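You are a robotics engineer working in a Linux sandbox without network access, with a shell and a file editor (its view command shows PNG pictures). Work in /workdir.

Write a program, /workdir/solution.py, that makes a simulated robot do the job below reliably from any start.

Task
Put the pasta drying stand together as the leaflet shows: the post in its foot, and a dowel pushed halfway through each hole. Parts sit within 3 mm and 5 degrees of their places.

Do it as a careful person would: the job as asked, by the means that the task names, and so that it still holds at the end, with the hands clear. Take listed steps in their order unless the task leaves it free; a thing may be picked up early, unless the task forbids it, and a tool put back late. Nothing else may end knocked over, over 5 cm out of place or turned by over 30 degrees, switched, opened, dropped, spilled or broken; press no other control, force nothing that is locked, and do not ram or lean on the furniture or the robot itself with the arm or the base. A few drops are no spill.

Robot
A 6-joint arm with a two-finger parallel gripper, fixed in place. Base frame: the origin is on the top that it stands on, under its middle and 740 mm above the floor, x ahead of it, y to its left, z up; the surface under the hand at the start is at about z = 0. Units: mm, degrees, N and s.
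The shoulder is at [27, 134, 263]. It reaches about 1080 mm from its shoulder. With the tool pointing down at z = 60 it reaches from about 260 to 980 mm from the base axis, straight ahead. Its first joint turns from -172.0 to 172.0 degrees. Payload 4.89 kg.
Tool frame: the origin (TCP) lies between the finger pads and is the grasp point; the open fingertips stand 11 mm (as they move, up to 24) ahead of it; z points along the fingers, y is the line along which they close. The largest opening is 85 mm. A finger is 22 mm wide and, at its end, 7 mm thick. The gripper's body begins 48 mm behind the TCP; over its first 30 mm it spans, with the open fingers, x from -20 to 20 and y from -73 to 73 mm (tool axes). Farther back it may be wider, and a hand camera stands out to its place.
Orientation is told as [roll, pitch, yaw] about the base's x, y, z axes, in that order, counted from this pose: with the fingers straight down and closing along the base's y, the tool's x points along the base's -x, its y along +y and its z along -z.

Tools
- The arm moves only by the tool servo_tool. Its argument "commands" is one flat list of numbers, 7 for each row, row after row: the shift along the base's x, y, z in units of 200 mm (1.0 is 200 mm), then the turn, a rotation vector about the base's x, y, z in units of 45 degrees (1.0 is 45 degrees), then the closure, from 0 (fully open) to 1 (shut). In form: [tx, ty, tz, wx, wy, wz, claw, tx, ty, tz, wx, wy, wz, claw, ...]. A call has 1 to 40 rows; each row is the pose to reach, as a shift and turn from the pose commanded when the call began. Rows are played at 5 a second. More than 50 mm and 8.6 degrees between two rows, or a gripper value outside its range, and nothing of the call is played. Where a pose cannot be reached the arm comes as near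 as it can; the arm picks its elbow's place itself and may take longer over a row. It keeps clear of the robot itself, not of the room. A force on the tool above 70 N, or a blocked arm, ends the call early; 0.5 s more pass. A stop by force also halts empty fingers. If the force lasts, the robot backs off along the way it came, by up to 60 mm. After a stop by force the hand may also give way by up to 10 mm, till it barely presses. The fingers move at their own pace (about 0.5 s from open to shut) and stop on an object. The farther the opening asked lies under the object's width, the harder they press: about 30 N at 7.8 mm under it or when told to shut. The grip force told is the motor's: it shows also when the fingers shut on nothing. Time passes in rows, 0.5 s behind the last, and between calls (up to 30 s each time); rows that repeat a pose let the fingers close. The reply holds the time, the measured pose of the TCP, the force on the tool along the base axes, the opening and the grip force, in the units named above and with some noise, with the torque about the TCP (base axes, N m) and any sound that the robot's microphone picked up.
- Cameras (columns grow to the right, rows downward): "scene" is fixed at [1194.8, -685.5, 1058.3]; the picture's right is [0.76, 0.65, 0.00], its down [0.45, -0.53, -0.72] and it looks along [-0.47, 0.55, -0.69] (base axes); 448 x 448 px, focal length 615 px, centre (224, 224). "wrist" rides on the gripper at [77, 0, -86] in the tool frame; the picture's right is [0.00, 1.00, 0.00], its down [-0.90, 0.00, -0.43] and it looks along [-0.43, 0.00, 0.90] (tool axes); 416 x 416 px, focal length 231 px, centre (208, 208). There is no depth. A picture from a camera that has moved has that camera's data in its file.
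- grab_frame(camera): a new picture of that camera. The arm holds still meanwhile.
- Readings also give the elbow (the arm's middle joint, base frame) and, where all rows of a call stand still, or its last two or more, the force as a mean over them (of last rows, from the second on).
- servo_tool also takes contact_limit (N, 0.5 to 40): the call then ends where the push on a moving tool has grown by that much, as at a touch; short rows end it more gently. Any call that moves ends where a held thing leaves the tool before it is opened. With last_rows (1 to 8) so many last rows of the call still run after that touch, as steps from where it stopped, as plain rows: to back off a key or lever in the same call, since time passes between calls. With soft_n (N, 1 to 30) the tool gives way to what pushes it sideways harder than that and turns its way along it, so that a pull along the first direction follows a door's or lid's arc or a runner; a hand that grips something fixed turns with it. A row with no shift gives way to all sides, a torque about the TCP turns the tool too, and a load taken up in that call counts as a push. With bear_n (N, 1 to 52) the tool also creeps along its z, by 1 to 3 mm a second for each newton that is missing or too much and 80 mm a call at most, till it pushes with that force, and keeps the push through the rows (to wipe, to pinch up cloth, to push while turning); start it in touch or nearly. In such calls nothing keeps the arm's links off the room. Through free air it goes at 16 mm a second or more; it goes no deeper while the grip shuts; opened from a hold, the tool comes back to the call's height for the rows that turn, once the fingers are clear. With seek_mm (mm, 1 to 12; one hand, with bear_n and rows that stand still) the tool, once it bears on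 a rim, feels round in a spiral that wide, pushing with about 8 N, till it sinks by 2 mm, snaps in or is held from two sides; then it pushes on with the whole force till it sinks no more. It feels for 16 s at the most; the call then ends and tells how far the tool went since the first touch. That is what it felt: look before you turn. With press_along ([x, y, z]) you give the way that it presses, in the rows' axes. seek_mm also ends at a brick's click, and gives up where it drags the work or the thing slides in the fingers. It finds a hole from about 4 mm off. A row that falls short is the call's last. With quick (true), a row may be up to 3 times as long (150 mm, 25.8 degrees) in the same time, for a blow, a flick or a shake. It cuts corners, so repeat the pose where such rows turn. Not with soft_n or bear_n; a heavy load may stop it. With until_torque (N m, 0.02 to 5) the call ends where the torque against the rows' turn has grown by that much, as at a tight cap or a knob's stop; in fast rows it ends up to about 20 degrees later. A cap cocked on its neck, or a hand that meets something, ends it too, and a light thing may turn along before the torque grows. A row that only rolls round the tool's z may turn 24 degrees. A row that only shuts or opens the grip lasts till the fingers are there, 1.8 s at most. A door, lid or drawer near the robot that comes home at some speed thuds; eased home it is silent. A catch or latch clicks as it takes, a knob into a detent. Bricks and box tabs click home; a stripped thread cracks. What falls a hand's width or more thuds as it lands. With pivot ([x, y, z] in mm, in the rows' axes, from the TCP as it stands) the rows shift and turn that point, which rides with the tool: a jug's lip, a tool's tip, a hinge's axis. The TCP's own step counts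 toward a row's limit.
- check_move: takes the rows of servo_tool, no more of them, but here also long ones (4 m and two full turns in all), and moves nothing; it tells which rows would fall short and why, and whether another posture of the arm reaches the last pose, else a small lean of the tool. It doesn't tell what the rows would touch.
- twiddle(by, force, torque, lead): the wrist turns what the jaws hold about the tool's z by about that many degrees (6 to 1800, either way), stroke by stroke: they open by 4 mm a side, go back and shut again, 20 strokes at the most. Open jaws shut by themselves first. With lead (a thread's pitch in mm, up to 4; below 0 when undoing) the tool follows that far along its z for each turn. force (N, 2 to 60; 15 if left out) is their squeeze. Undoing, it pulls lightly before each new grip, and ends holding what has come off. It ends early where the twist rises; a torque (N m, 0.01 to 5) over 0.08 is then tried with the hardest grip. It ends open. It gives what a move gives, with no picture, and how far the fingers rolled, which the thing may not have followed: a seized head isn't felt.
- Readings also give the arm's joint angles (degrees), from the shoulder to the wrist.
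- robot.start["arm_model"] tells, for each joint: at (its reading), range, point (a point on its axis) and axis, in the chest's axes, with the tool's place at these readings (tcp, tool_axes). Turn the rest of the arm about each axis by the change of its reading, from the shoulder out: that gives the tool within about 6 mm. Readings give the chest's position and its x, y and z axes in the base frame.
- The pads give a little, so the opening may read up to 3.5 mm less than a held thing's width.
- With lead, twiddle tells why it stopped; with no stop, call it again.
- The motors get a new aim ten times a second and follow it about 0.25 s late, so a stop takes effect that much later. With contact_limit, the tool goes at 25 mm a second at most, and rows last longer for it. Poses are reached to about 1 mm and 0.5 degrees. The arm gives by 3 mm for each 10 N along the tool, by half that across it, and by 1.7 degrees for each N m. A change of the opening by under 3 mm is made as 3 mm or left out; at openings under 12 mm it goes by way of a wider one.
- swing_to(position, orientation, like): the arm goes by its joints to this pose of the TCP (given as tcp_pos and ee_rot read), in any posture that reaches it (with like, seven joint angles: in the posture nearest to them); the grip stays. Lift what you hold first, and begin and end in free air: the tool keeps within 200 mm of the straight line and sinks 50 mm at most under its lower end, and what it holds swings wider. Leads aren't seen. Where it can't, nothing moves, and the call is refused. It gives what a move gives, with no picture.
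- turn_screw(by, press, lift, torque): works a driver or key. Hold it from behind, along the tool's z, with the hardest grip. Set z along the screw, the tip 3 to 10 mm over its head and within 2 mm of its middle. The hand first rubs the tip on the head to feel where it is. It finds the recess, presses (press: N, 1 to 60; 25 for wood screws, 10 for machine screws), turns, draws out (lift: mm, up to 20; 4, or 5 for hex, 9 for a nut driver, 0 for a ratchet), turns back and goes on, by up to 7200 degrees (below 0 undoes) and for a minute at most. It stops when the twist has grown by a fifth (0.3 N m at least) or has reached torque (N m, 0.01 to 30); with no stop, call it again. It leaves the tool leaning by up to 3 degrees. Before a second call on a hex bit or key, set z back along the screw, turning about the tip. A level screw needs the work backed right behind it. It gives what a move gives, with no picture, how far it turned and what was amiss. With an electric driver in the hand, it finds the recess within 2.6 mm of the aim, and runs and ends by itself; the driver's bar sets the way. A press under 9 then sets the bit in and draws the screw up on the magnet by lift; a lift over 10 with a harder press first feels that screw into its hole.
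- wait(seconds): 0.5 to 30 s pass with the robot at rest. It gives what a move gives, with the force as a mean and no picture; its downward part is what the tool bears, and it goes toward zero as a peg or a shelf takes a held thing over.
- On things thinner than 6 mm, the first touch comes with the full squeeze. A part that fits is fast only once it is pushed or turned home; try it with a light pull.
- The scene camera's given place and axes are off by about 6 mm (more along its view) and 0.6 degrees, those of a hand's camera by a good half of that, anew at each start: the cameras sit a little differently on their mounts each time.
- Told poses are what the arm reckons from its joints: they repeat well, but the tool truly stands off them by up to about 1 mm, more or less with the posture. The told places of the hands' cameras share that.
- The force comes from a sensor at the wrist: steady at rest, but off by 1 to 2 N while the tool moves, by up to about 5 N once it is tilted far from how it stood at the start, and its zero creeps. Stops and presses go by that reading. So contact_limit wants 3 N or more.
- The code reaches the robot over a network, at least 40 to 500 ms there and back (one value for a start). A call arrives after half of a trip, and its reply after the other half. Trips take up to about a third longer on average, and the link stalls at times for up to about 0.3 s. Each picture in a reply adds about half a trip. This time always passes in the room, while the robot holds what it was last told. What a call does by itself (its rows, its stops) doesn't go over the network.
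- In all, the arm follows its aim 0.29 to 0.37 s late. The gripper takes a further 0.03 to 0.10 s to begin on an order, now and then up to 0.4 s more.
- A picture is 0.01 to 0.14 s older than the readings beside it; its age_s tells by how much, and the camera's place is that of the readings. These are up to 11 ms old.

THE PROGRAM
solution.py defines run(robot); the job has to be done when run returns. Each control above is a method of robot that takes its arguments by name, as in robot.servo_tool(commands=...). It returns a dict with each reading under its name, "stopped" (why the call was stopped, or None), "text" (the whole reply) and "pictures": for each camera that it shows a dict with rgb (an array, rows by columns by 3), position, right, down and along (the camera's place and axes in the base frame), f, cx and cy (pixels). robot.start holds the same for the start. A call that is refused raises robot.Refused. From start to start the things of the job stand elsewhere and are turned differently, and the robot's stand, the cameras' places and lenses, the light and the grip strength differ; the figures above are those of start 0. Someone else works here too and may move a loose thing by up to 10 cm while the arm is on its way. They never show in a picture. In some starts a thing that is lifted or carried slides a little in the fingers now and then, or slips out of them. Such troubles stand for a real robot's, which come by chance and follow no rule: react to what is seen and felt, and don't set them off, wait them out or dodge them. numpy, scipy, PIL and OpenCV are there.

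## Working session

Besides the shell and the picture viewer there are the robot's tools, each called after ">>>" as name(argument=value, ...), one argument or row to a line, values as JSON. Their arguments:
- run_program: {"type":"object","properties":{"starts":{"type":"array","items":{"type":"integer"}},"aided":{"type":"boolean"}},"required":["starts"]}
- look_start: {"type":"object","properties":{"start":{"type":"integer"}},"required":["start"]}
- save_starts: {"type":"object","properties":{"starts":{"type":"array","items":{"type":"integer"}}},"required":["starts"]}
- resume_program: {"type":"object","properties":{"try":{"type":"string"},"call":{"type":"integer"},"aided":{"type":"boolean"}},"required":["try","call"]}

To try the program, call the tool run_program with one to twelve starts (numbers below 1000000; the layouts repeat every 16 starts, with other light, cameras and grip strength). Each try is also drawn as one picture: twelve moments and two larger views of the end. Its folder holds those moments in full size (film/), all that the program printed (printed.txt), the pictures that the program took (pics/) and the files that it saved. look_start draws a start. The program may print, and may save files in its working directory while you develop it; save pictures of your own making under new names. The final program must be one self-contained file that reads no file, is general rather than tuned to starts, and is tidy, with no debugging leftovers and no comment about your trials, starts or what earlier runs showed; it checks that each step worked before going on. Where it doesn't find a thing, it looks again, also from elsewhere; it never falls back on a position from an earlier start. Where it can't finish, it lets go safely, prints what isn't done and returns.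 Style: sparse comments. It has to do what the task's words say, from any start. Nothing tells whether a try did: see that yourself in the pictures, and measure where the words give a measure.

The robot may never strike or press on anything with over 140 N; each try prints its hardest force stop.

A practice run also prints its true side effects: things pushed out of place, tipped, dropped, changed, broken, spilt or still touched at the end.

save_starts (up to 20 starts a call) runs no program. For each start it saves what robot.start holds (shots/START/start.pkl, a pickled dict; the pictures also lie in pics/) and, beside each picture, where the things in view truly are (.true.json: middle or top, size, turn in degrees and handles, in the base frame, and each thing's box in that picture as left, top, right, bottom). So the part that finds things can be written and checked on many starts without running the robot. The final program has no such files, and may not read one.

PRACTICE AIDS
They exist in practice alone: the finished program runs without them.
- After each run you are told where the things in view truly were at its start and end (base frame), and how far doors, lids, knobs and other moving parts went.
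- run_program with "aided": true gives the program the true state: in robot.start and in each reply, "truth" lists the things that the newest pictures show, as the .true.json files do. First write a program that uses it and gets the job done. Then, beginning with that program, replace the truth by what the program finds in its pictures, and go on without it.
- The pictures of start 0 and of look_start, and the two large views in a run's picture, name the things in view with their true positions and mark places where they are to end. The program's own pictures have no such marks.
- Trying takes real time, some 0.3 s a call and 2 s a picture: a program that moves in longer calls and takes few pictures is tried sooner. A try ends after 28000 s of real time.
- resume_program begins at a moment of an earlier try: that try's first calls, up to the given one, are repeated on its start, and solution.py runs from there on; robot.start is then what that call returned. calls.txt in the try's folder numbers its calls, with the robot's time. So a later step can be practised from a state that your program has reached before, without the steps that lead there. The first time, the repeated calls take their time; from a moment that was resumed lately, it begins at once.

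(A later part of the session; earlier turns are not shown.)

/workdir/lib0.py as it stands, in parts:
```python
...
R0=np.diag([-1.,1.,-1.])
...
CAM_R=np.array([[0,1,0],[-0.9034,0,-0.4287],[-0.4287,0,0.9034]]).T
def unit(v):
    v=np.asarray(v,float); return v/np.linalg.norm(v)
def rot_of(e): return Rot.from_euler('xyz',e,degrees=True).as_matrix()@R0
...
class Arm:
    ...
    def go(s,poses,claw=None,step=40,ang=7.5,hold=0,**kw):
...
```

```bash
cd /workdir; ls runs/004_start0; python3 - <<'EOF'
import pickle,cv2,numpy as np
L=pickle.load(open('runs/004_start0/log.pkl','rb'))
ims=[]
for i,(t,r,p) in enumerate(L):
    print(i,t,r['tcp_pos'],r['ee_rot'],r['grip_width'],r['ft_force'],r['ft_torque'])
sel=[1,9,10,11,12,13,14,16,17,20,23,26]
for i in sel:
    im=L[i][2]['rgb'][:,:,::-1].copy(); im=(255*(im/255.)**0.75).astype(np.uint8)
    cv2.putText(im,str(i),(4,14),0,0.5,(255,0,0),1); ims.append(im)
cv2.imwrite('view/a.png',np.vstack([np.hstack(ims[k:k+4]) for k in range(0,12,4)]))
EOF
```

```text
calls.txt
film
film.png
log.pkl
pics
printed.txt
solution.py
0 foot [622.1, 197.0, 137.2] [0.0, 0.0, 0.0] 85.1 [-0.1, -0.2, 0.5] [0.05, -0.02, 0.02]
1 foot [644.2, 197.1, 57.9] [0.0, 12.0, 0.0] 85.1 [-0.2, 0.2, -0.4] [-0.01, 0.0, 0.03]
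2 foot [586.7, 254.5, 57.6] [-0.2, 12.1, 89.9] 85.1 [-0.3, 0.1, 0.5] [-0.01, -0.06, 0.03]
3 foot [586.7, 192.6, 143.6] [-0.1, -20.0, 90.0] 85.1 [0.4, 0.2, -0.3] [0.03, 0.04, -0.01]
4 foot [586.6, 201.5, 143.3] [0.1, -20.0, -90.0] 85.1 [-1.2, 0.2, 0.5] [-0.03, -0.14, 0.08]
5 foot [586.8, 139.4, 57.7] [-0.1, 12.0, -89.9] 85.1 [0.5, -0.1, 0.4] [0.04, 0.08, 0.01]
6 foot [563.2, 197.3, 140.7] [0.0, -29.9, 0.1] 85.1 [-0.6, -1.0, 1.4] [0.14, -0.02, 0.03]
7 foot [684.8, 196.8, 89.1] [-0.2, 39.9, 0.0] 85.1 [0.2, 1.6, -1.9] [-0.14, 0.23, 0.23]
8 post [687.7, -12.8, 167.2] [-0.1, 12.0, 46.1] 85.1 [-0.8, 0.4, -0.1] [-0.08, -0.09, 0.06]
9 post [738.2, -61.2, 51.8] [-0.1, 11.9, 46.1] 85.1 [-0.9, 0.3, -0.1] [-0.04, -0.11, 0.06]
10 post [709.2, -91.5, 91.5] [-0.2, -25.1, 46.1] 85.1 [0.6, -0.6, 0.2] [0.11, 0.05, 0.0]
11 post [758.3, -40.3, 44.3] [-0.2, 44.8, 46.0] 85.1 [-1.6, 1.3, -0.9] [-0.21, -0.06, 0.27]
12 post [777.9, -99.8, 52.3] [-0.2, 12.0, 45.9] 85.1 [-0.9, 0.9, -0.3] [-0.13, -0.1, 0.07]
13 post [598.0, 73.8, 52.0] [-0.2, 12.0, 45.9] 85.1 [-0.3, 0.2, -0.1] [-0.03, -0.02, 0.03]
14 post [569.3, 44.4, 91.3] [-0.1, -24.7, 45.9] 85.1 [0.0, -0.7, 0.3] [0.12, -0.01, -0.01]
15 post [617.8, 94.7, 44.0] [0.0, 45.1, 46.0] 85.1 [-1.3, 1.4, -0.7] [-0.19, -0.05, 0.26]
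16 post [564.8, 26.4, 92.8] [0.2, -30.0, -43.9] 85.1 [-1.6, 0.0, 1.7] [0.07, -0.12, 0.05]
17 post [791.3, -192.7, 45.8] [0.3, 42.2, -43.8] 85.1 [0.9, 0.9, -2.2] [0.16, 0.3, 0.16]
18 post [731.0, -134.4, 68.1] [-0.1, 9.4, -43.9] 85.1 [0.2, -0.1, -0.4] [0.07, 0.02, 0.01]
19 post [590.2, 0.8, 53.3] [-0.1, 9.4, -43.9] 85.1 [-0.2, 0.0, -0.3] [0.03, -0.01, 0.01]
20 dowel [773.4, 47.0, 42.2] [0.2, 9.5, -0.2] 85.1 [-0.5, -0.2, 0.1] [0.03, -0.08, 0.04]
21 dowel [744.0, 47.2, 81.0] [0.2, -27.7, -0.2] 85.1 [-0.9, -1.1, 1.4] [0.15, -0.07, 0.04]
22 dowel [716.3, 104.6, 42.4] [0.2, 9.1, 90.1] 85.1 [-0.9, 0.0, 0.6] [0.01, -0.14, 0.02]
23 block [788.6, 213.2, 57.5] [0.3, 9.5, 0.0] 85.1 [-0.9, 0.0, -0.5] [-0.01, -0.1, 0.04]
24 fing [590.8, 8.3, 301.4] [0.2, -2.7, 0.0] 85.1 [-0.4, -0.2, 0.2] [0.04, -0.05, 0.02]
25 fing [590.8, 8.4, 301.3] [0.2, -2.6, 0.0] 33.9 [-0.5, -0.2, -0.2] [0.04, -0.06, 0.01]
26 fing [590.8, 8.4, 301.3] [0.2, -2.6, 0.0] 9.9 [-0.6, -0.3, 0.1] [0.06, -0.07, 0.0]
27 fing [590.8, 8.4, 301.2] [0.2, -2.6, 0.0] 0.0 [-0.4, -0.2, 0.1] [0.05, -0.06, 0.0]
```

View /workdir/view/a.png

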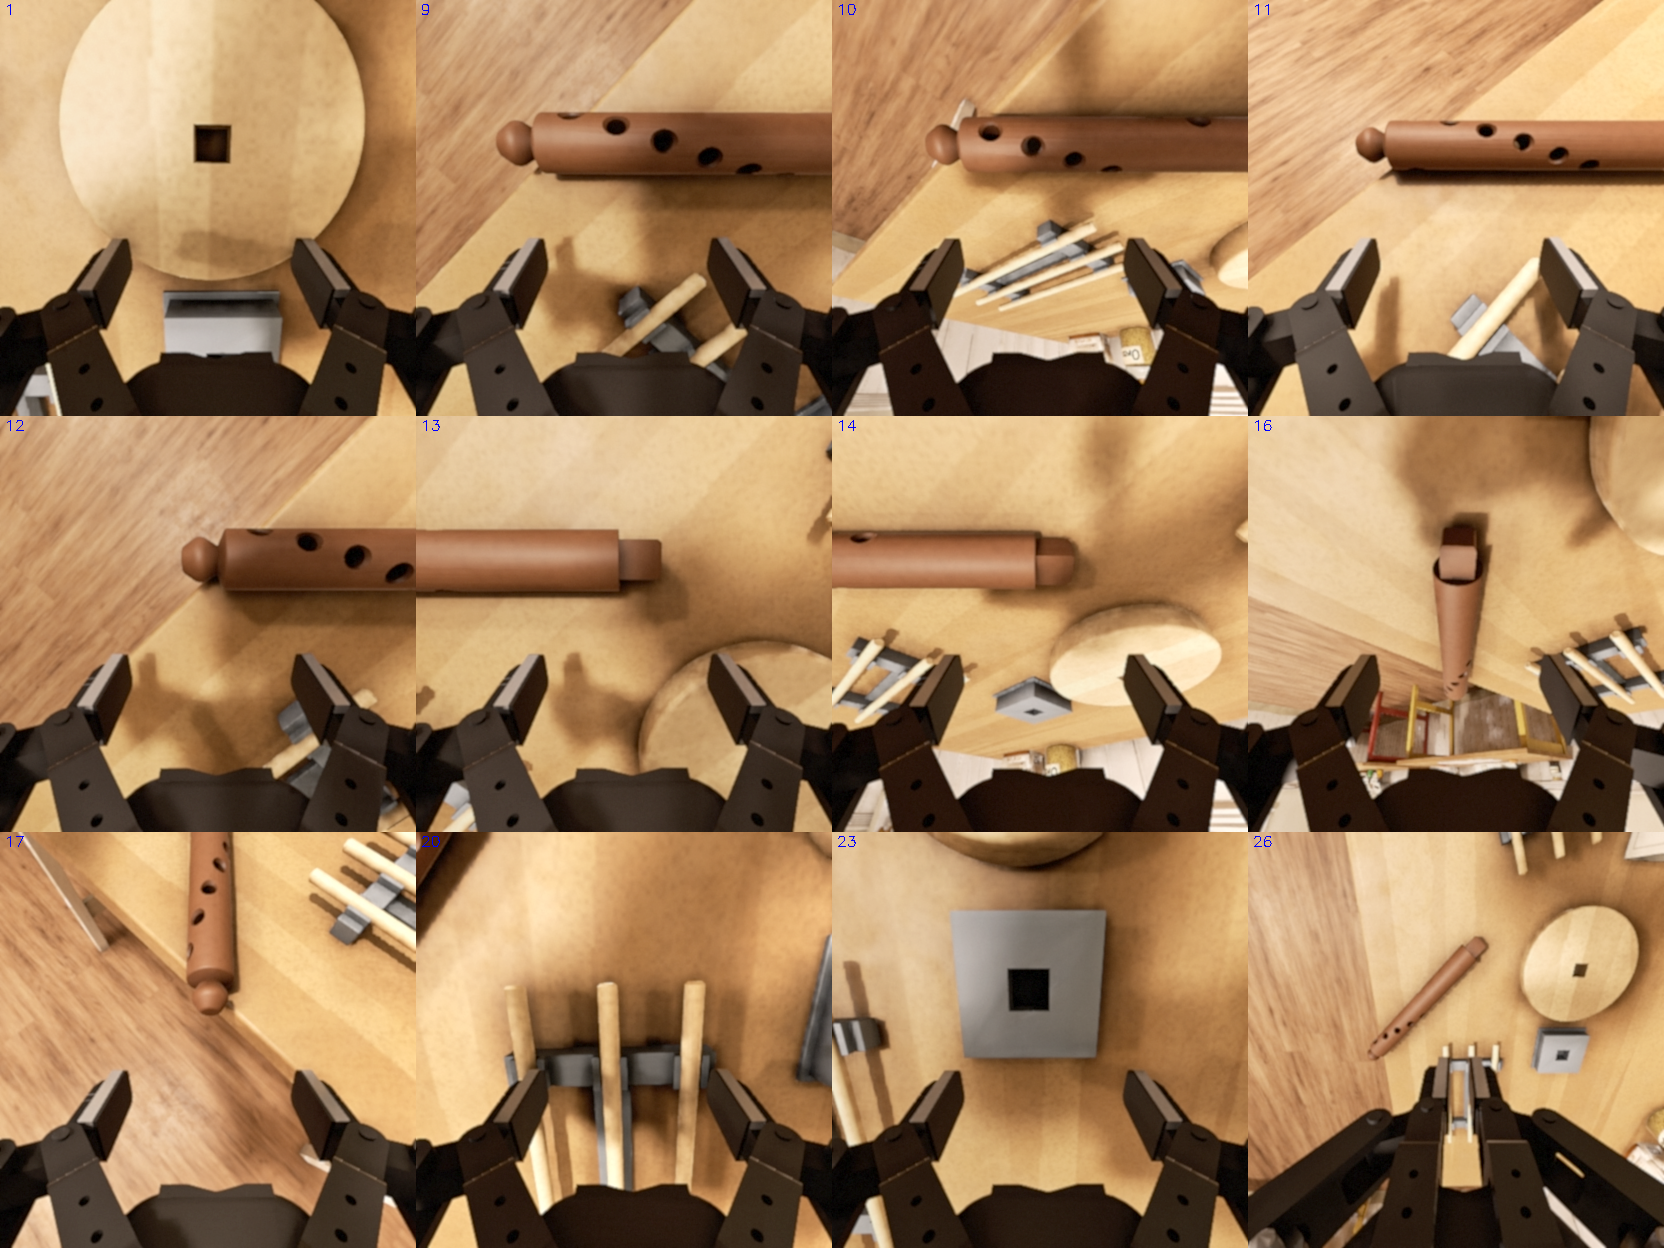

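```bash
cd /workdir; python3 - <<'EOF'
import pickle,cv2,numpy as np
L=pickle.load(open('runs/004_start0/log.pkl','rb'))
def crop(i,x,y,w,h,s):
    im=L[i][2]['rgb'][y:y+h,x:x+w,::-1].copy(); im=(255*(im/255.)**0.6).astype(np.uint8)
    return cv2.resize(im,None,fx=s,fy=s,interpolation=cv2.INTER_CUBIC)
a=crop(9,70,100,300,90,5)
b=np.hstack([crop(13,180,100,90,90,5),crop(1,167,100,90,90,5),crop(20,175,135,120,90,5)])
cv2.imwrite('view/a.png',np.vstack([a,b]))
EOF
```

```text
(no output)
```

View /workdir/view/a.png

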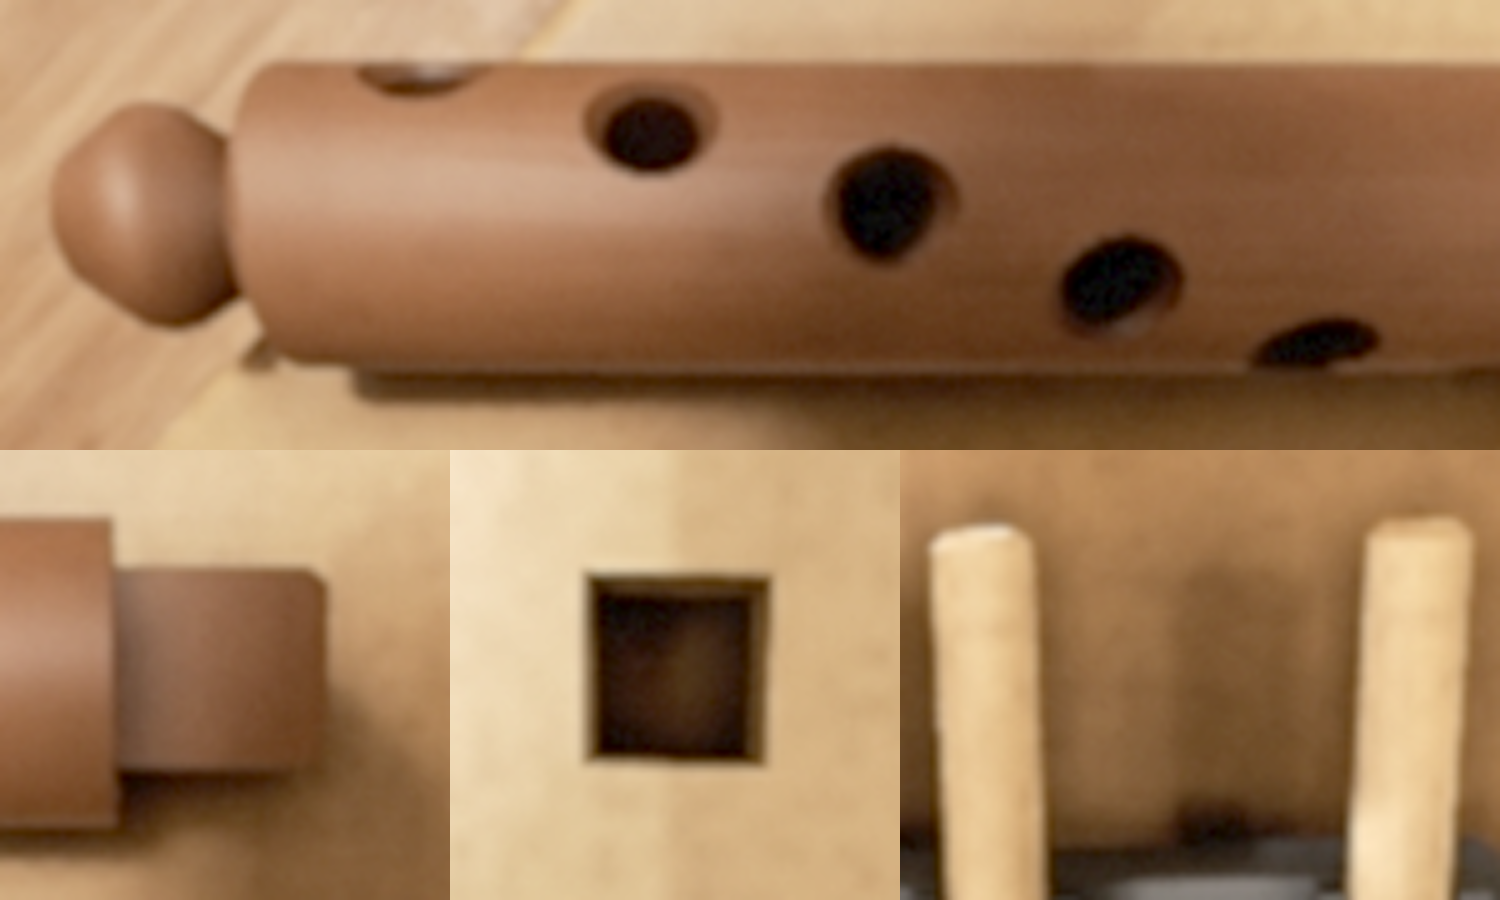

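```bash
cd /workdir; python3 - <<'EOF'
import pickle,cv2,numpy as np
from lib0 import *
np.set_printoptions(precision=2,suppress=True,linewidth=200)
ims=[]
for i in range(16):
    s=pickle.load(open(f'shots/{i}/start.pkl','rb')); w=s['pictures']['wrist']
    R=rot_of(s['ee_rot']); C=R.T@(w['position']-np.array(s['tcp_pos'])); Rc=R.T@np.column_stack([w['right'],w['down'],w['along']])
    m=s['arm_model']
    print(i,C,np.degrees(Rot.from_matrix(CAM_R.T@Rc).as_rotvec()),s['chest position'],m['point'][0],np.array(s['joint angles']),w['cx'],s['pictures']['scene']['cx'])
    ims.append(cv2.resize(w['rgb'][:,:,::-1],None,fx=0.95,fy=0.95,interpolation=cv2.INTER_AREA))
cv2.imwrite('view/a.png',np.vstack([np.hstack(ims[k:k+4]) for k in range(0,16,4)]))
EOF
```

```text
0 [ 77.8   0.2 -86.2] [-0.    0.08 -0.08] [0.0, 0.2, 263.1] [60.0, 0.0, 0.0] [ 13.9  -7.5   0.  123.2 115.7  90.   13.9] 208.0 224.0
1 [ 76.4   0.4 -86.5] [-0.04  0.09 -0.01] [0.1, 0.0, 263.0] [60.0, 0.0, 0.0] [-15.6   5.1   0.  112.7 117.8  90.  -15.6] 208.0 224.0
2 [ 77.   -0.7 -86.3] [-0.2   0.09 -0.04] [0.1, 0.1, 263.1] [60.0, 0.0, 0.0] [-108.4    3.8    0.   109.2  113.    90.  -108.4] 208.0 224.0
3 [ 76.1   -0.65 -86.6 ] [-0.1   0.03 -0.02] [0.1, -0.0, 263.1] [60.0, 0.0, 0.0] [-93.2   3.    0.  111.7 114.8  90.  -93.2] 208.0 224.0
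4 [ 76.2  -0.6 -86.3] [-0.07  0.03  0.05] [0.1, 0.0, 262.9] [60.0, 0.0, 0.0] [-105.7   14.5    0.    93.9  108.4   90.  -105.7] 208.0 224.0
5 [ 77.4   -0.88 -86.5 ] [-0.12  0.11  0.05] [0.0, 0.1, 262.9] [60.0, 0.0, 0.0] [-83.4  12.    0.  102.3 114.2  90.  -83.5] 208.0 224.0
6 [ 77.7  -0.1 -86.6] [-0.09 -0.04 -0.06] [-0.0, -0.1, 262.9] [60.0, 0.0, 0.0] [-111.2    5.2    0.    98.3  103.4   90.  -111.2] 208.0 224.0
7 [ 76.1   0.5 -86.4] [-0.07 -0.11 -0.09] [-0.1, -0.1, 263.0] [60.0, 0.0, 0.0] [ -4.   -7.6   0.  116.7 109.1  90.   -4. ] 208.0 224.0
8 [ 76.3    0.75 -86.57] [-0.    0.06  0.05] [-0.0, 0.1, 263.0] [60.0, 0.0, 0.0] [-29.4  20.9   0.   78.6  99.6  89.8 -29.4] 208.0 224.0
9 [ 77.15   0.15 -86.44] [-0.05  0.1  -0.05] [-0.0, 0.1, 263.0] [60.0, 0.0, 0.0] [-42.9   6.3   0.  100.1 106.5  90.  -43. ] 208.0 224.0
10 [ 76.25  -0.35 -86.13] [-0.1  -0.12  0.01] [0.1, -0.2, 263.0] [60.0, 0.0, 0.0] [  4.5  39.6   0.   80.  119.7  89.9   4.5] 208.0 224.0
11 [ 76.5   -0.33 -86.3 ] [-0.12  0.07  0.06] [-0.0, -0.0, 263.0] [60.0, 0.0, 0.0] [-107.4   12.4    0.    90.4  102.8   90.  -107.5] 208.0 224.0
12 [ 76.4   0.4 -86.4] [-0.14  0.09  0.02] [0.0, 0.1, 263.1] [60.0, 0.0, 0.0] [ 98.3  18.8   0.   87.1 105.9  90.   98.3] 208.0 224.0
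13 [ 75.95  -0.13 -86.67] [-0.05 -0.01 -0.05] [-0.1, 0.0, 263.0] [60.0, 0.0, 0.0] [ 24.3  15.9   0.   96.  111.9  90.   24.4] 208.0 224.0
14 [ 75.9  -0.2 -86.7] [-0.11 -0.08 -0.06] [0.0, -0.1, 263.0] [60.0, 0.0, 0.0] [ -3.6  37.4   0.   83.8 121.3  90.   -3.6] 208.0 224.0
15 [ 77.7    0.16 -86.4 ] [-0.08 -0.03 -0.01] [0.1, 0.0, 263.0] [60.0, 0.0, 0.0] [ 34.1   5.9   0.  106.3 112.2  90.   34.2] 208.0 224.0
```

View /workdir/view/a.png

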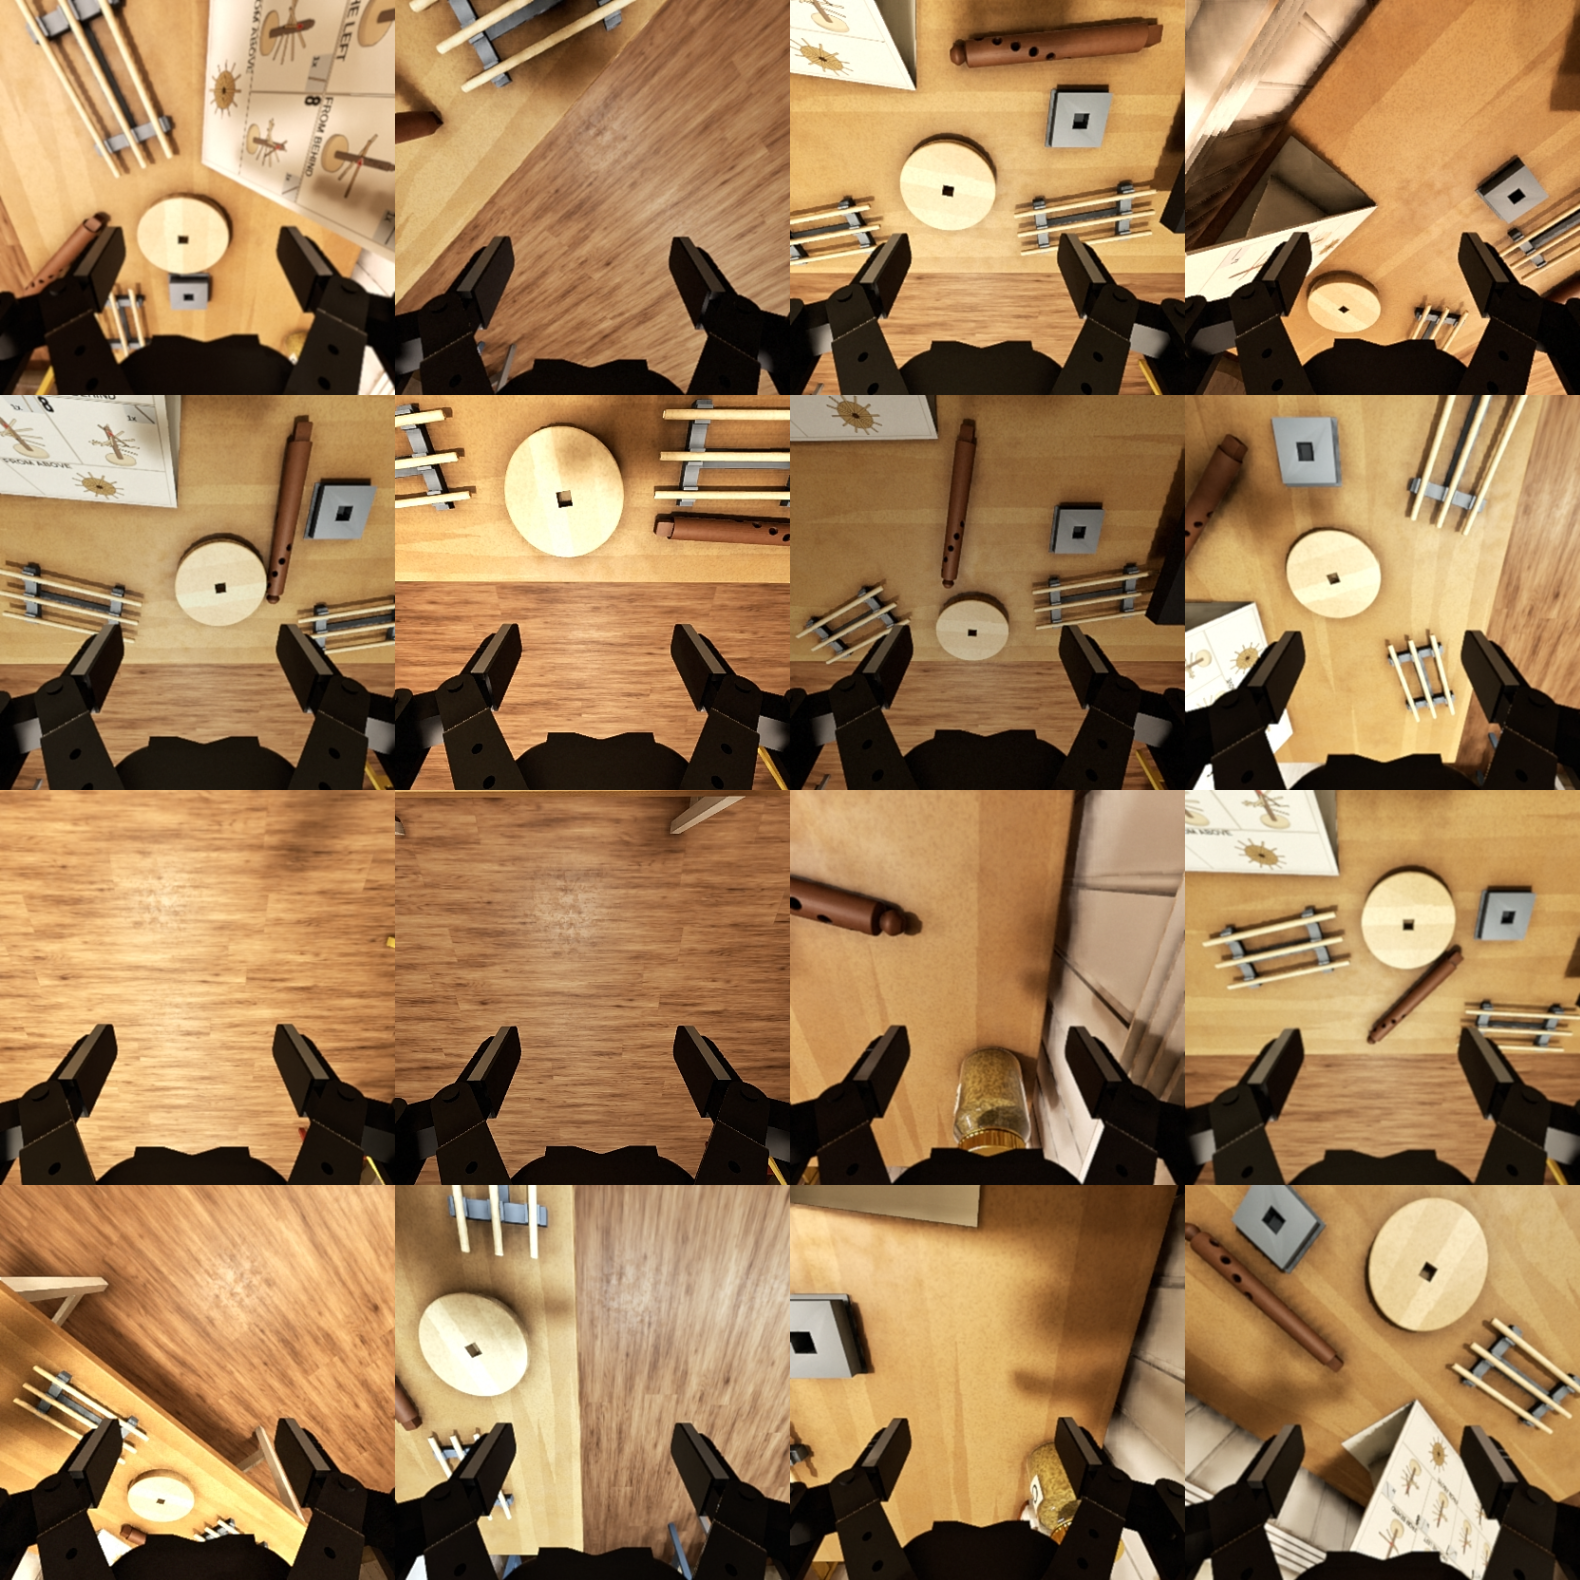

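```bash
cd /workdir; cat > vis0.py <<'EOF'
import numpy as np, cv2
from scipy.spatial.transform import Rotation as Rot
from scipy.optimize import least_squares
from scipy.ndimage import map_coordinates
from lib0 import *
def rv(w): return cv2.Rodrigues(np.asarray(w,float))[0]
class View:
    def __init__(s,pic):
        s.rgb=pic['rgb'].astype(np.float32); s.C0=np.array(pic['position'],float)
        u,_,vt=np.linalg.svd(np.column_stack([pic['right'],pic['down'],pic['along']])); s.R0=u@vt
        s.f=pic['f']; s.c=np.array([pic['cx'],pic['cy']])-0.5; s.mount(np.zeros(6))
    def mount(s,m):
        s.C=s.C0+s.R0@m[:3]; s.R=s.R0@rv(np.radians(m[3:6])); return s
    def px(s,P):
        q=(np.asarray(P)-s.C)@s.R
        return q[...,:2]/q[...,2:]*s.f+s.c
    def ray(s,uv):
        uv=np.asarray(uv,float); d=np.concatenate([(uv-s.c)/s.f,np.ones(uv.shape[:-1]+(1,))],-1)@s.R.T
        return d/np.linalg.norm(d,axis=-1,keepdims=True)
    def onz(s,uv,z):
        d=s.ray(uv); return s.C+d*((z-s.C[2])/d[...,2:])
def edge(img,uv,n,reach):
    """img falls along n. returns offset,strength"""
    t=np.arange(-reach-1,reach+1.01,0.5); tg=np.stack([-n[:,1],n[:,0]],1)
    pr=0
    for k in(-1,0,1):
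        q=uv[:,None]+n[:,None]*t[None,:,None]+k*tg[:,None]
        pr=pr+map_coordinates(img,[q[...,1],q[...,0]],order=1,mode='nearest')/3
    g=(pr[:,:-4]-pr[:,4:])/2; t=t[2:-2]
    i=np.clip(np.argmax(g,1),1,len(t)-2); r=np.arange(len(g))
    a,b,c=g[r,i-1],g[r,i],g[r,i+1]
    return t[i]+0.25*np.clip((a-c)/np.minimum(a-2*b+c,-1e-6),-1,1),b
EOF
cat > m1.py <<'EOF'
import pickle; from vis0 import *
np.set_printoptions(precision=2,suppress=True,linewidth=200)
L=pickle.load(open('runs/004_start0/log.pkl','rb'))
for t,r,w in L[:24:2]:
    R=rot_of(r['ee_rot']); print(R.T@(w['position']-np.array(r['tcp_pos'])),np.degrees(Rot.from_matrix(CAM_R.T@R.T@np.column_stack([w['right'],w['down'],w['along']])).as_rotvec()),w['age_s'])
V=[View(l[2]) for l in L[:8]]
def foot(x):
    c=np.array([x[0],x[1],x[3]]); a=np.radians(np.arange(0,360,4.)); e=np.stack([np.cos(a),np.sin(a),0*a],1)
    P=[c+e*x[4]];N=[e]
    for k in range(4):
        b=np.radians(x[2]+90*k); n=np.array([np.cos(b),np.sin(b),0]); t=np.array([-n[1],n[0],0])
        s=np.linspace(-7,7,8)[:,None]; P.append(c+n*x[5]+t*s); N.append(np.tile(-n,(8,1)))
    return np.vstack(P),np.vstack(N)
x=np.array([587,197,-1,28,84.5,11.]+[0.]*6)
for reach in (10,6,3,2,2):
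    obs=[]
    for v in V:
        v.mount(x[6:]); P,N=foot(x); uv=v.px(P); T=np.cross(N,[0,0,1.]); tg=v.px(P+T)-uv; n=np.stack([-tg[:,1],tg[:,0]],1); n/=np.linalg.norm(n,axis=1,keepdims=True)
        n*=np.sign(((v.px(P+N)-uv)*n).sum(1))[:,None]
        d,st=edge(v.rgb[...,2]+v.rgb[...,1]*.5,uv,n,reach)
        ok=(st>4)&(uv.min(1)>4)&(uv.max(1)<412)&((uv[:,1]<225)|((abs(uv[:,0]-208)<60)&(uv[:,1]<340)))
        obs.append((ok,(uv+n*d[:,None])[ok],n[ok]))
    def res(x,sp=False):
        P,_=foot(x); o=[((v.mount(x[6:]).px(P[ok])-q)*n).sum(1) for v,(ok,q,n) in zip(V,obs)]
        return o if sp else np.concatenate(o)
    x=least_squares(res,x,loss='soft_l1',f_scale=0.3).x
    print(reach,x,[round(float(np.median(abs(r))),2) for r in res(x,1)])
np.save('m1.npy',x)
for v,(ok,q,n) in zip(V,obs):
    def r1(y):
        z=x.copy(); z[:2]+=y[:2]; z[3]+=y[2]; z[2]+=y[3]; P,_=foot(z); return ((v.px(P[ok])-q)*n).sum(1)
    print(least_squares(r1,np.zeros(4),loss='soft_l1',f_scale=.3).x)
EOF
python3 m1.py
```

```text
[ 78.    0.  -86.4] [-0.01  0.08 -0.07] 0.035
[ 77.49   0.6  -86.17] [-0.09  0.11 -0.01] 0.045
[ 77.05  -0.65 -85.94] [-0.13  0.02 -0.14] 0.033
[ 77.91   0.09 -86.79] [-0.03  0.05 -0.02] 0.044
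[ 77.82   0.83 -85.9 ] [-0.12  0.1  -0.03] 0.031
[ 77.47   0.76 -86.32] [-0.04  0.11  0.02] 0.018
[ 77.59   0.33 -86.15] [-0.08  0.11 -0.08] 0.039
[ 77.73   0.18 -86.71] [-0.03  0.18 -0.02] 0.026
[ 77.68  -0.76 -86.3 ] [ 0.01  0.12 -0.09] 0.047
[ 77.79  -0.64 -86.15] [-0.05  0.03 -0.07] 0.038
[ 77.95   0.18 -85.91] [ 0.01  0.04 -0.13] 0.015
[ 77.61   0.91 -86.21] [-0.09  0.07  0.01] 0.026
10 [585.49 197.46  -1.22  26.64  84.57  10.27  -2.08   4.78  -1.41  -0.06   0.1   -0.08] [0.29, 0.31, 0.28, 0.24, 0.38, 0.34, 0.45, 0.26]
6 [585.4  197.56  -0.56  26.14  85.17  10.27  -2.29   5.4   -1.73   0.06   0.19  -0.17] [0.3, 0.18, 0.26, 0.2, 0.46, 0.18, 0.37, 0.19]
3 [585.4  197.54  -0.53  26.22  85.09  10.26  -2.24   5.39  -1.68   0.06   0.18  -0.18] [0.27, 0.19, 0.26, 0.18, 0.46, 0.17, 0.4, 0.21]
2 [585.39 197.52  -0.54  26.27  85.05  10.26  -2.22   5.37  -1.66   0.06   0.17  -0.17] [0.27, 0.2, 0.25, 0.17, 0.43, 0.17, 0.41, 0.21]
2 [585.39 197.52  -0.54  26.27  85.05  10.26  -2.21   5.37  -1.66   0.06   0.16  -0.17] [0.27, 0.2, 0.25, 0.18, 0.43, 0.16, 0.4, 0.2]
[ 0.08  0.07 -0.34 -1.88]
[ 0.06  0.06  0.06 -0.29]
[ 0.07 -0.13 -0.05 -0.16]
[-0.07 -0.08  0.31  0.04]
[ 0.01 -0.32 -0.49 -1.69]
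[-0.1   0.02 -0.1   0.17]
[-0.25  0.11  0.35 -1.25]
[ 0.15 -0.05  0.21  1.63]
```

```bash
cd /workdir; python3 - <<'EOF'
import re
s=open('m1.py').read()
s=s.replace("V=[View(l[2]) for l in L[:8]]","""
def alt(l):
    w=dict(l[2]); R=rot_of(l[1]['ee_rot']); w['position']=np.array(l[1]['tcp_pos'])+R@np.array([77,0,-86.3]); Rc=R@CAM_R
    w['right'],w['down'],w['along']=Rc.T; return w
V=[View(alt(l)) for l in L[:8]]""").replace("L[:24:2]","L[:0]").replace("np.save('m1.npy',x)","")
exec(s)
import pickle
for t,r,w in L:
    R=rot_of(r['ee_rot']); 
    d=w['position']-np.array(r['tcp_pos'])-R@np.array([77,0,-86.3])
    print(d,np.degrees(Rot.from_matrix(np.column_stack([w['right'],w['down'],w['along']])@CAM_R.T@R.T).as_rotvec()),r['joint angles'])
EOF
```

```text
10 [586.37 197.47  -1.42  26.2   84.67  10.31  -2.32   4.08  -1.28  -0.23   0.13   0.18] [0.22, 0.37, 0.22, 0.28, 0.4, 0.34, 0.43, 0.21]
6 [586.34 197.55  -1.02  25.84  85.13  10.27  -2.43   4.52  -1.52  -0.15   0.19   0.09] [0.33, 0.22, 0.2, 0.27, 0.45, 0.24, 0.39, 0.17]
3 [586.33 197.52  -0.92  25.91  85.06  10.27  -2.4    4.5   -1.48  -0.15   0.17   0.09] [0.29, 0.26, 0.22, 0.3, 0.41, 0.22, 0.41, 0.18]
2 [586.33 197.51  -0.93  25.93  85.04  10.27  -2.39   4.5   -1.47  -0.15   0.17   0.09] [0.26, 0.28, 0.2, 0.3, 0.41, 0.22, 0.4, 0.17]
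2 [586.33 197.51  -0.92  25.93  85.04  10.27  -2.39   4.5   -1.47  -0.15   0.17   0.09] [0.26, 0.28, 0.2, 0.3, 0.42, 0.21, 0.4, 0.17]
[ 0.24  0.01 -0.44 -1.48]
[ 0.06  0.13  0.01 -0.25]
[ 0.01 -0.07 -0.09 -0.17]
[-0.02 -0.35  0.25 -0.02]
[ 0.01 -0.15 -0.4  -1.44]
[-0.15 -0.03  0.07  0.17]
[-0.1   0.05  0.45 -1.74]
[0.03 0.02 0.21 1.88]
[-1.   0.   0.1] [ 0.04 -0.01  0.09] [6.3, 26.6, 0.0, 105.7, 132.2, 90.0, 6.3]
[-1.23  0.   -0.02] [-0.   -0.03  0.09] [5.6, 39.9, 0.0, 94.5, 122.4, 88.8, 5.5]
[-0.6  -0.5  -0.02] [0.09 0.11 0.03] [17.4, 36.0, 0.0, 105.5, 138.0, 101.6, -72.1]
[-0.65  0.17 -0.06] [0.1  0.1  0.08] [-2.6, 21.2, 0.0, 115.8, 136.2, 70.0, -92.7]
[-0.65 -0.07 -0.36] [-0.13  0.09  0.12] [15.4, 26.9, 0.0, 105.1, 126.5, 109.3, 106.3]
[-0.75  0.63 -0.22] [-0.13  0.03  0.14] [-4.9, 30.1, 0.0, 118.4, 147.4, 78.1, 84.8]
[-1.03  0.09 -0.03] [ 0.02 -0.03  0.05] [9.1, 21.9, 0.0, 133.5, 185.0, 94.5, 7.8]
[-0.89  0.2  -0.2 ] [0.   0.03 0.13] [4.7, 57.1, 0.0, 56.2, 73.5, 87.3, 3.5]
[-1.21 -0.06 -0.22] [ 0.15 -0.02  0.05] [-9.6, 31.1, 0.0, 91.5, 115.9, 99.9, -55.1]
[-0.69 -0.24 -0.02] [0.08 0.04 0.05] [-12.8, 46.1, 0.0, 85.1, 125.1, 100.2, -58.4]
[-0.85  0.21 -0.19] [0.08 0.03 0.07] [-28.8, 35.5, 0.0, 106.9, 149.6, 65.9, -73.4]
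[-0.77 -0.45  0.21] [0.12 0.04 0.02] [-3.6, 63.2, 0.0, 54.8, 85.4, 122.6, -39.9]
[-0.66 -0.21 -0.02] [0.12 0.01 0.1 ] [-15.0, 50.6, 0.0, 75.9, 120.8, 100.5, -60.4]
[-1.16 -0.21 -0.02] [0.11 0.03 0.1 ] [-2.4, 33.5, 0.0, 109.9, 135.5, 99.1, -47.7]
[-0.71 -0.47  0.07] [0.09 0.05 0.16] [-21.4, 23.0, 0.0, 133.8, 166.9, 67.4, -65.3]
[-1.31 -0.48  0.44] [ 0.13 -0.04  0.04] [7.0, 50.0, 0.0, 81.5, 93.5, 116.4, -29.7]
[-0.95 -0.14 -0.34] [0.   0.02 0.15] [-3.4, 28.5, 0.0, 134.4, 186.7, 108.7, 36.4]
[-0.86  0.67  0.35] [-0.07  0.02  0.12] [-28.4, 85.8, 0.0, 4.7, 49.4, 79.5, 11.5]
[-1.02  0.09 -0.02] [-0.03 -0.04  0.08] [-23.8, 44.7, 0.0, 83.6, 119.5, 86.9, 19.9]
[-1.12 -0.11 -0.12] [-0.02 -0.02  0.07] [-16.6, 31.0, 0.0, 113.9, 136.5, 85.8, 27.0]
[-1.    0.19 -0.22] [0.   0.01 0.14] [-6.7, 50.9, 0.0, 75.8, 117.1, 90.9, -6.5]
[-0.71 -0.08  0.08] [0.07 0.04 0.08] [-8.9, 39.9, 0.0, 110.1, 177.4, 85.8, -7.7]
[-0.91 -0.62  0.01] [0.09 0.07 0.01] [0.8, 43.7, 0.0, 93.7, 137.0, 99.1, -89.2]
[-1.    0.05 -0.12] [-0.01 -0.04  0.12] [5.7, 54.8, 0.0, 65.1, 110.5, 88.8, 5.7]
[-0.72  0.1  -0.28] [0.04 0.02 0.12] [-14.1, 5.3, 0.0, 106.8, 114.6, 89.1, -14.1]
[-0.86  0.   -0.42] [ 0.04 -0.07  0.12] [-14.1, 5.3, 0.0, 106.8, 114.6, 89.1, -14.1]
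[-0.86  0.   -0.52] [ 0.04 -0.07  0.12] [-14.1, 5.3, 0.0, 106.8, 114.6, 89.1, -14.1]
[-0.86  0.   -0.42] [ 0.04 -0.07  0.12] [-14.1, 5.3, 0.0, 106.8, 114.6, 89.1, -14.1]
```

```bash
cd /workdir; cat > m2.py <<'EOF'
import pickle; from vis0 import *
np.set_printoptions(precision=2,suppress=True,linewidth=200)
L=pickle.load(open('runs/004_start0/log.pkl','rb'))
m=np.load('m1.npy')[6:]
V={i:View(L[i][2]).mount(m) for i in range(8,20)}
for v in V.values(): v.C=v.C+[.9,0,.1]
def frame(x):
    a=np.radians(x[3]); u=unit([np.cos(a),np.sin(a),np.radians(x[4])]); l=unit(np.cross([0,0,1],u)); return np.array(x[:3]),u,l,np.cross(u,l)
def limb(x,v):
    c,u,l,w=frame(x); d=v.C-c; d=d-u*(d@u); D=np.linalg.norm(d); d/=D; t=np.cross(u,d); k=x[5]/D
    s=np.linspace(-110,110,45)[:,None]; P=[];N=[]
    for sg in(1,-1):
        n=d*k+sg*t*np.sqrt(1-k*k); P.append(c+u*s+n*x[5]); N.append(np.tile(n,(45,1)))
    return np.vstack(P),np.vstack(N),u
x=np.array([648,-54,17,-44,0,17.])
for reach in (8,4,2,2):
    obs=[]
    for v in V.values():
        P,N,u=limb(x,v); uv=v.px(P); tg=v.px(P+u)-uv; n=np.stack([-tg[:,1],tg[:,0]],1); n/=np.linalg.norm(n,axis=1,keepdims=True)
        n*=np.sign(((v.px(P+N)-uv)*n).sum(1))[:,None]
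        d,st=edge(-(v.rgb[...,1]-0.4*v.rgb[...,0]),uv,n,reach)
        ok=(st>3)&(uv.min(1)>4)&(uv.max(1)<412)&((uv[:,1]<225)|((abs(uv[:,0]-208)<60)&(uv[:,1]<340)))
        obs.append((ok,(uv+n*d[:,None])[ok],n[ok]))
    def res(x,sp=False):
        o=[((v.px(limb(x,v)[0][ok])-q)*n).sum(1) for v,(ok,q,n) in zip(V.values(),obs)]
        return o if sp else np.concatenate(o+[[(x[0]-648)*.719-(x[1]+54)*.695]])
    x=least_squares(res,x,loss='soft_l1',f_scale=0.3).x
print(reach,x,[round(float(np.median(abs(r))),2) for r in res(x,1)])
np.save('m2.npy',x)
c,u,l,w=frame(x)
rows=[]
K=6
for i,r in ((9,17),(10,17),(11,17),(12,17),(18,17)):
    v=V[i]; s,th=np.meshgrid(np.arange(-20,150,1/K),np.radians(np.arange(-100,100,360/(2*np.pi*17*K))))
    P=c+s[...,None]*u+r*(np.cos(th)[...,None]*w+np.sin(th)[...,None]*l); uv=v.px(P).astype(np.float32)
    im=cv2.remap(v.rgb,uv[...,0],uv[...,1],cv2.INTER_CUBIC); im=(255*(np.clip(im,0,255)/255)**.55).astype(np.uint8)[...,::-1].copy()
    for a in range(-20,150,10): cv2.line(im,((a+20)*K,0),((a+20)*K,6),(255,0,0)); cv2.putText(im,str(a),((a+20)*K,18),0,.4,(255,0,0))
    for a in range(-90,100,30): y=int((a+100)/360*2*np.pi*17*K); cv2.line(im,(0,y),(8,y),(255,0,0)); cv2.putText(im,str(a),(10,y+4),0,.4,(255,0,0))
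    rows.append(im)
cv2.imwrite('view/a.png',np.vstack(rows[:3]))
# end features on the plane through the axis
rows=[]
for i,s0 in ((13,-150),(19,-150),(12,100)):
    v=V[i]; s,t=np.meshgrid(np.arange(s0,s0+50,.1),np.arange(-22,22,.1))
    P=c+s[...,None]*u+t[...,None]*l+(w*10 if s0<0 else 0); uv=v.px(P).astype(np.float32)
    im=cv2.remap(v.rgb,uv[...,0],uv[...,1],cv2.INTER_CUBIC); im=(255*(np.clip(im,0,255)/255)**.55).astype(np.uint8)[...,::-1].copy()
    for a in range(0,50,5): cv2.line(im,(a*10,0),(a*10,8),(255,0,0)); cv2.putText(im,str(a+s0),(a*10,18),0,.35,(255,0,0))
    for a in range(-20,21,5): cv2.line(im,(0,a*10+220),(8,a*10+220),(255,0,0))
    rows.append(im)
cv2.imwrite('view/b.png',np.hstack(rows))
EOF
python3 m2.py
```

```text
2 [649.33 -52.63  15.53 -44.03   0.16  19.29] [0.76, 0.45, 1.42, 0.93, 0.42, 0.63, 0.25, 0.25, 0.49, 0.64, 0.44, 0.63]
```

View /workdir/view/a.png

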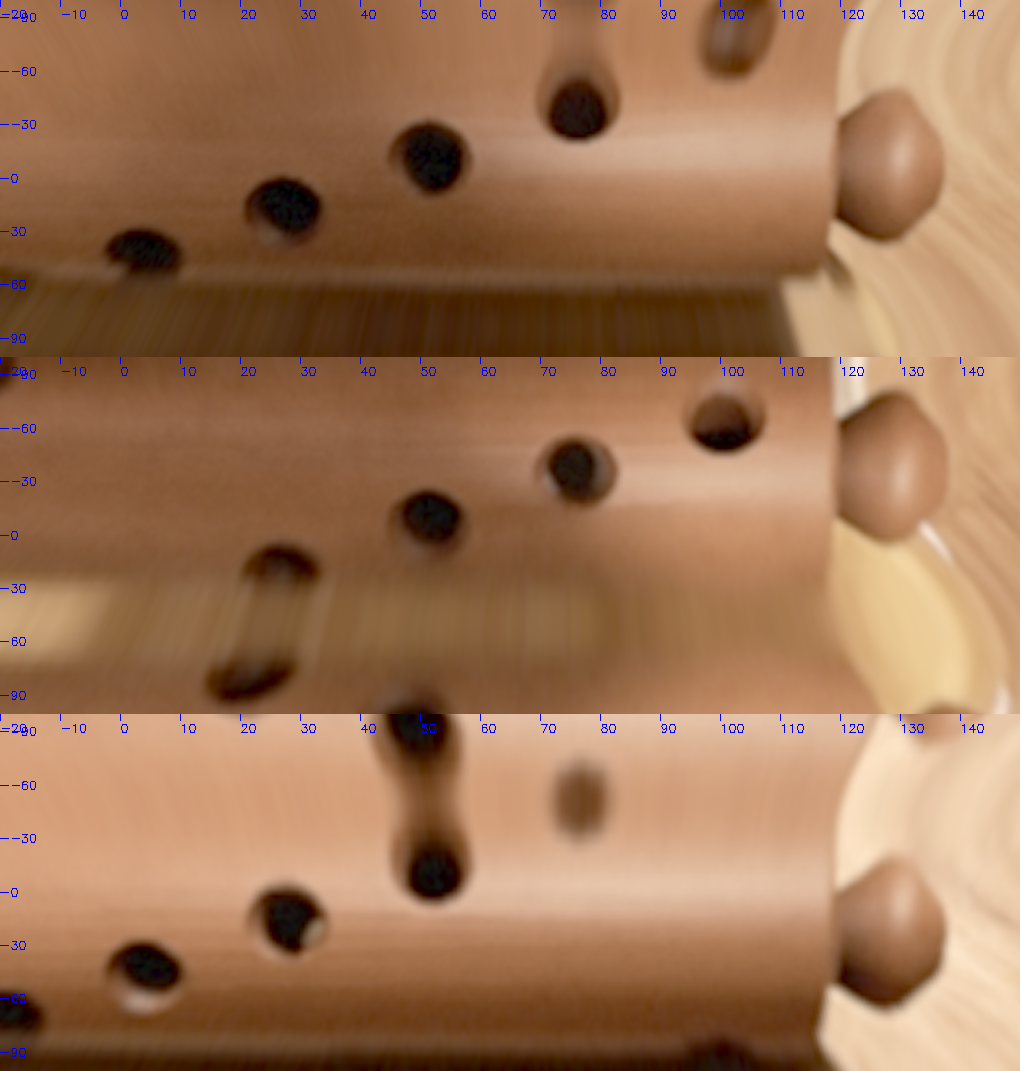

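View /workdir/view/b.png

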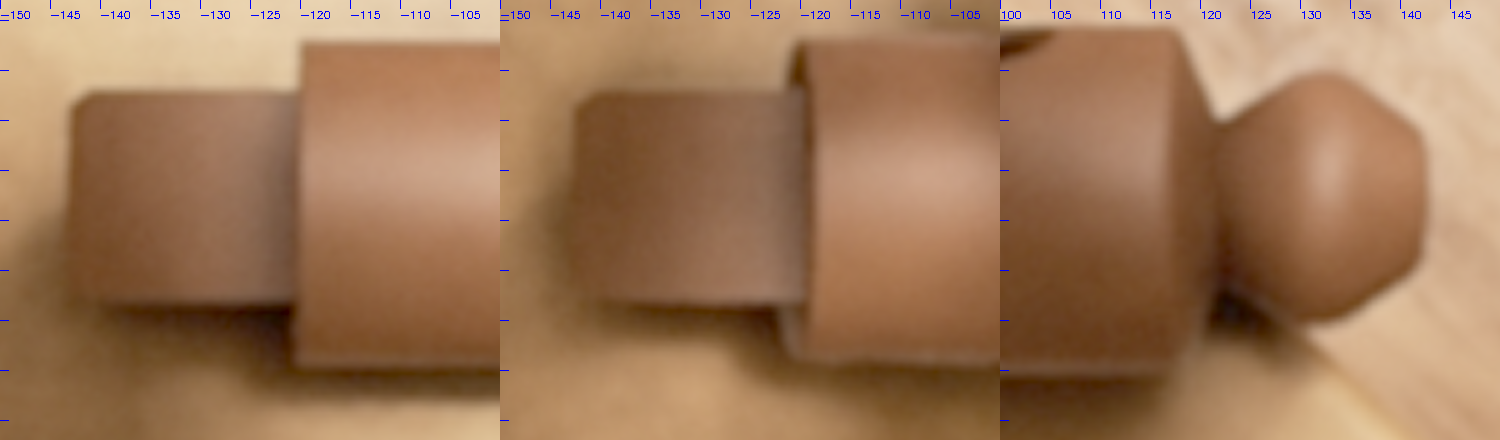

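```bash
cd /workdir; cat > solution.py <<'EOF'
import sys; sys.path.insert(0,'/workdir')
from lib0 import *
np.set_printoptions(precision=2,suppress=True,linewidth=200)
def Rz(a): return Rot.from_euler('z',a,degrees=True).as_matrix()
def Ry(a): return Rot.from_euler('y',a,degrees=True).as_matrix()
def run(robot):
    a=Arm(robot); log=[]
    def rep(tag):
        r=a.last; print(tag,r['tcp_pos'],r['ee_rot'],r['ft_force'],r['ft_torque'],r['grip_width'],r['grasp_force'],r['stopped'],[ (k,v) for k,v in r.items() if 'mean' in k or 'sound' in k])
    def pic(tag):
        g=robot.grab_frame(camera='wrist'); log.append((tag,a.last,g['pictures']['wrist'])); 
        print([ (t['name'],t['centre'],t['yaw'],t['tilt']) for t in g['truth'] if t['name'] in('round foot','drilled post')] if isinstance(g['truth'],list) else g['truth'])
    a.go([([562,-1,380],R0),([525,-237,380],Rz(-55)@R0)],hold=3); print(a.last['text']); print(list(a.last)); pic('top')
    a.go([([525,-237,250],Rz(-55)@R0)],hold=3); rep('pre')
    a.go([(a.p,a.R)],claw=1,hold=5); rep('grip')
    a.go([([525,-237,300],a.R)],hold=6); rep('lift'); pic('held')
    a.go([([393,-391,300],Rz(-36)@R0)],hold=6); rep('over'); pic('over')
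    for z in (282,280,278,277,276,275,273,270,266,262,258,256,255,254,253,252):
        a.go([([393,-391,z],a.R)],hold=4); rep(z)
        if a.last['ft_force'][2]>35: break
    pic('in')
    p=a.p.copy()
    for dz in (4,8,12,16,22,28):
        a.go([(p+[0,0,dz],a.R)],hold=4); rep(('up',dz))
    pic('up')
    pickle.dump(log,open('log.pkl','wb'))
EOF
```

```text
(no output)
```

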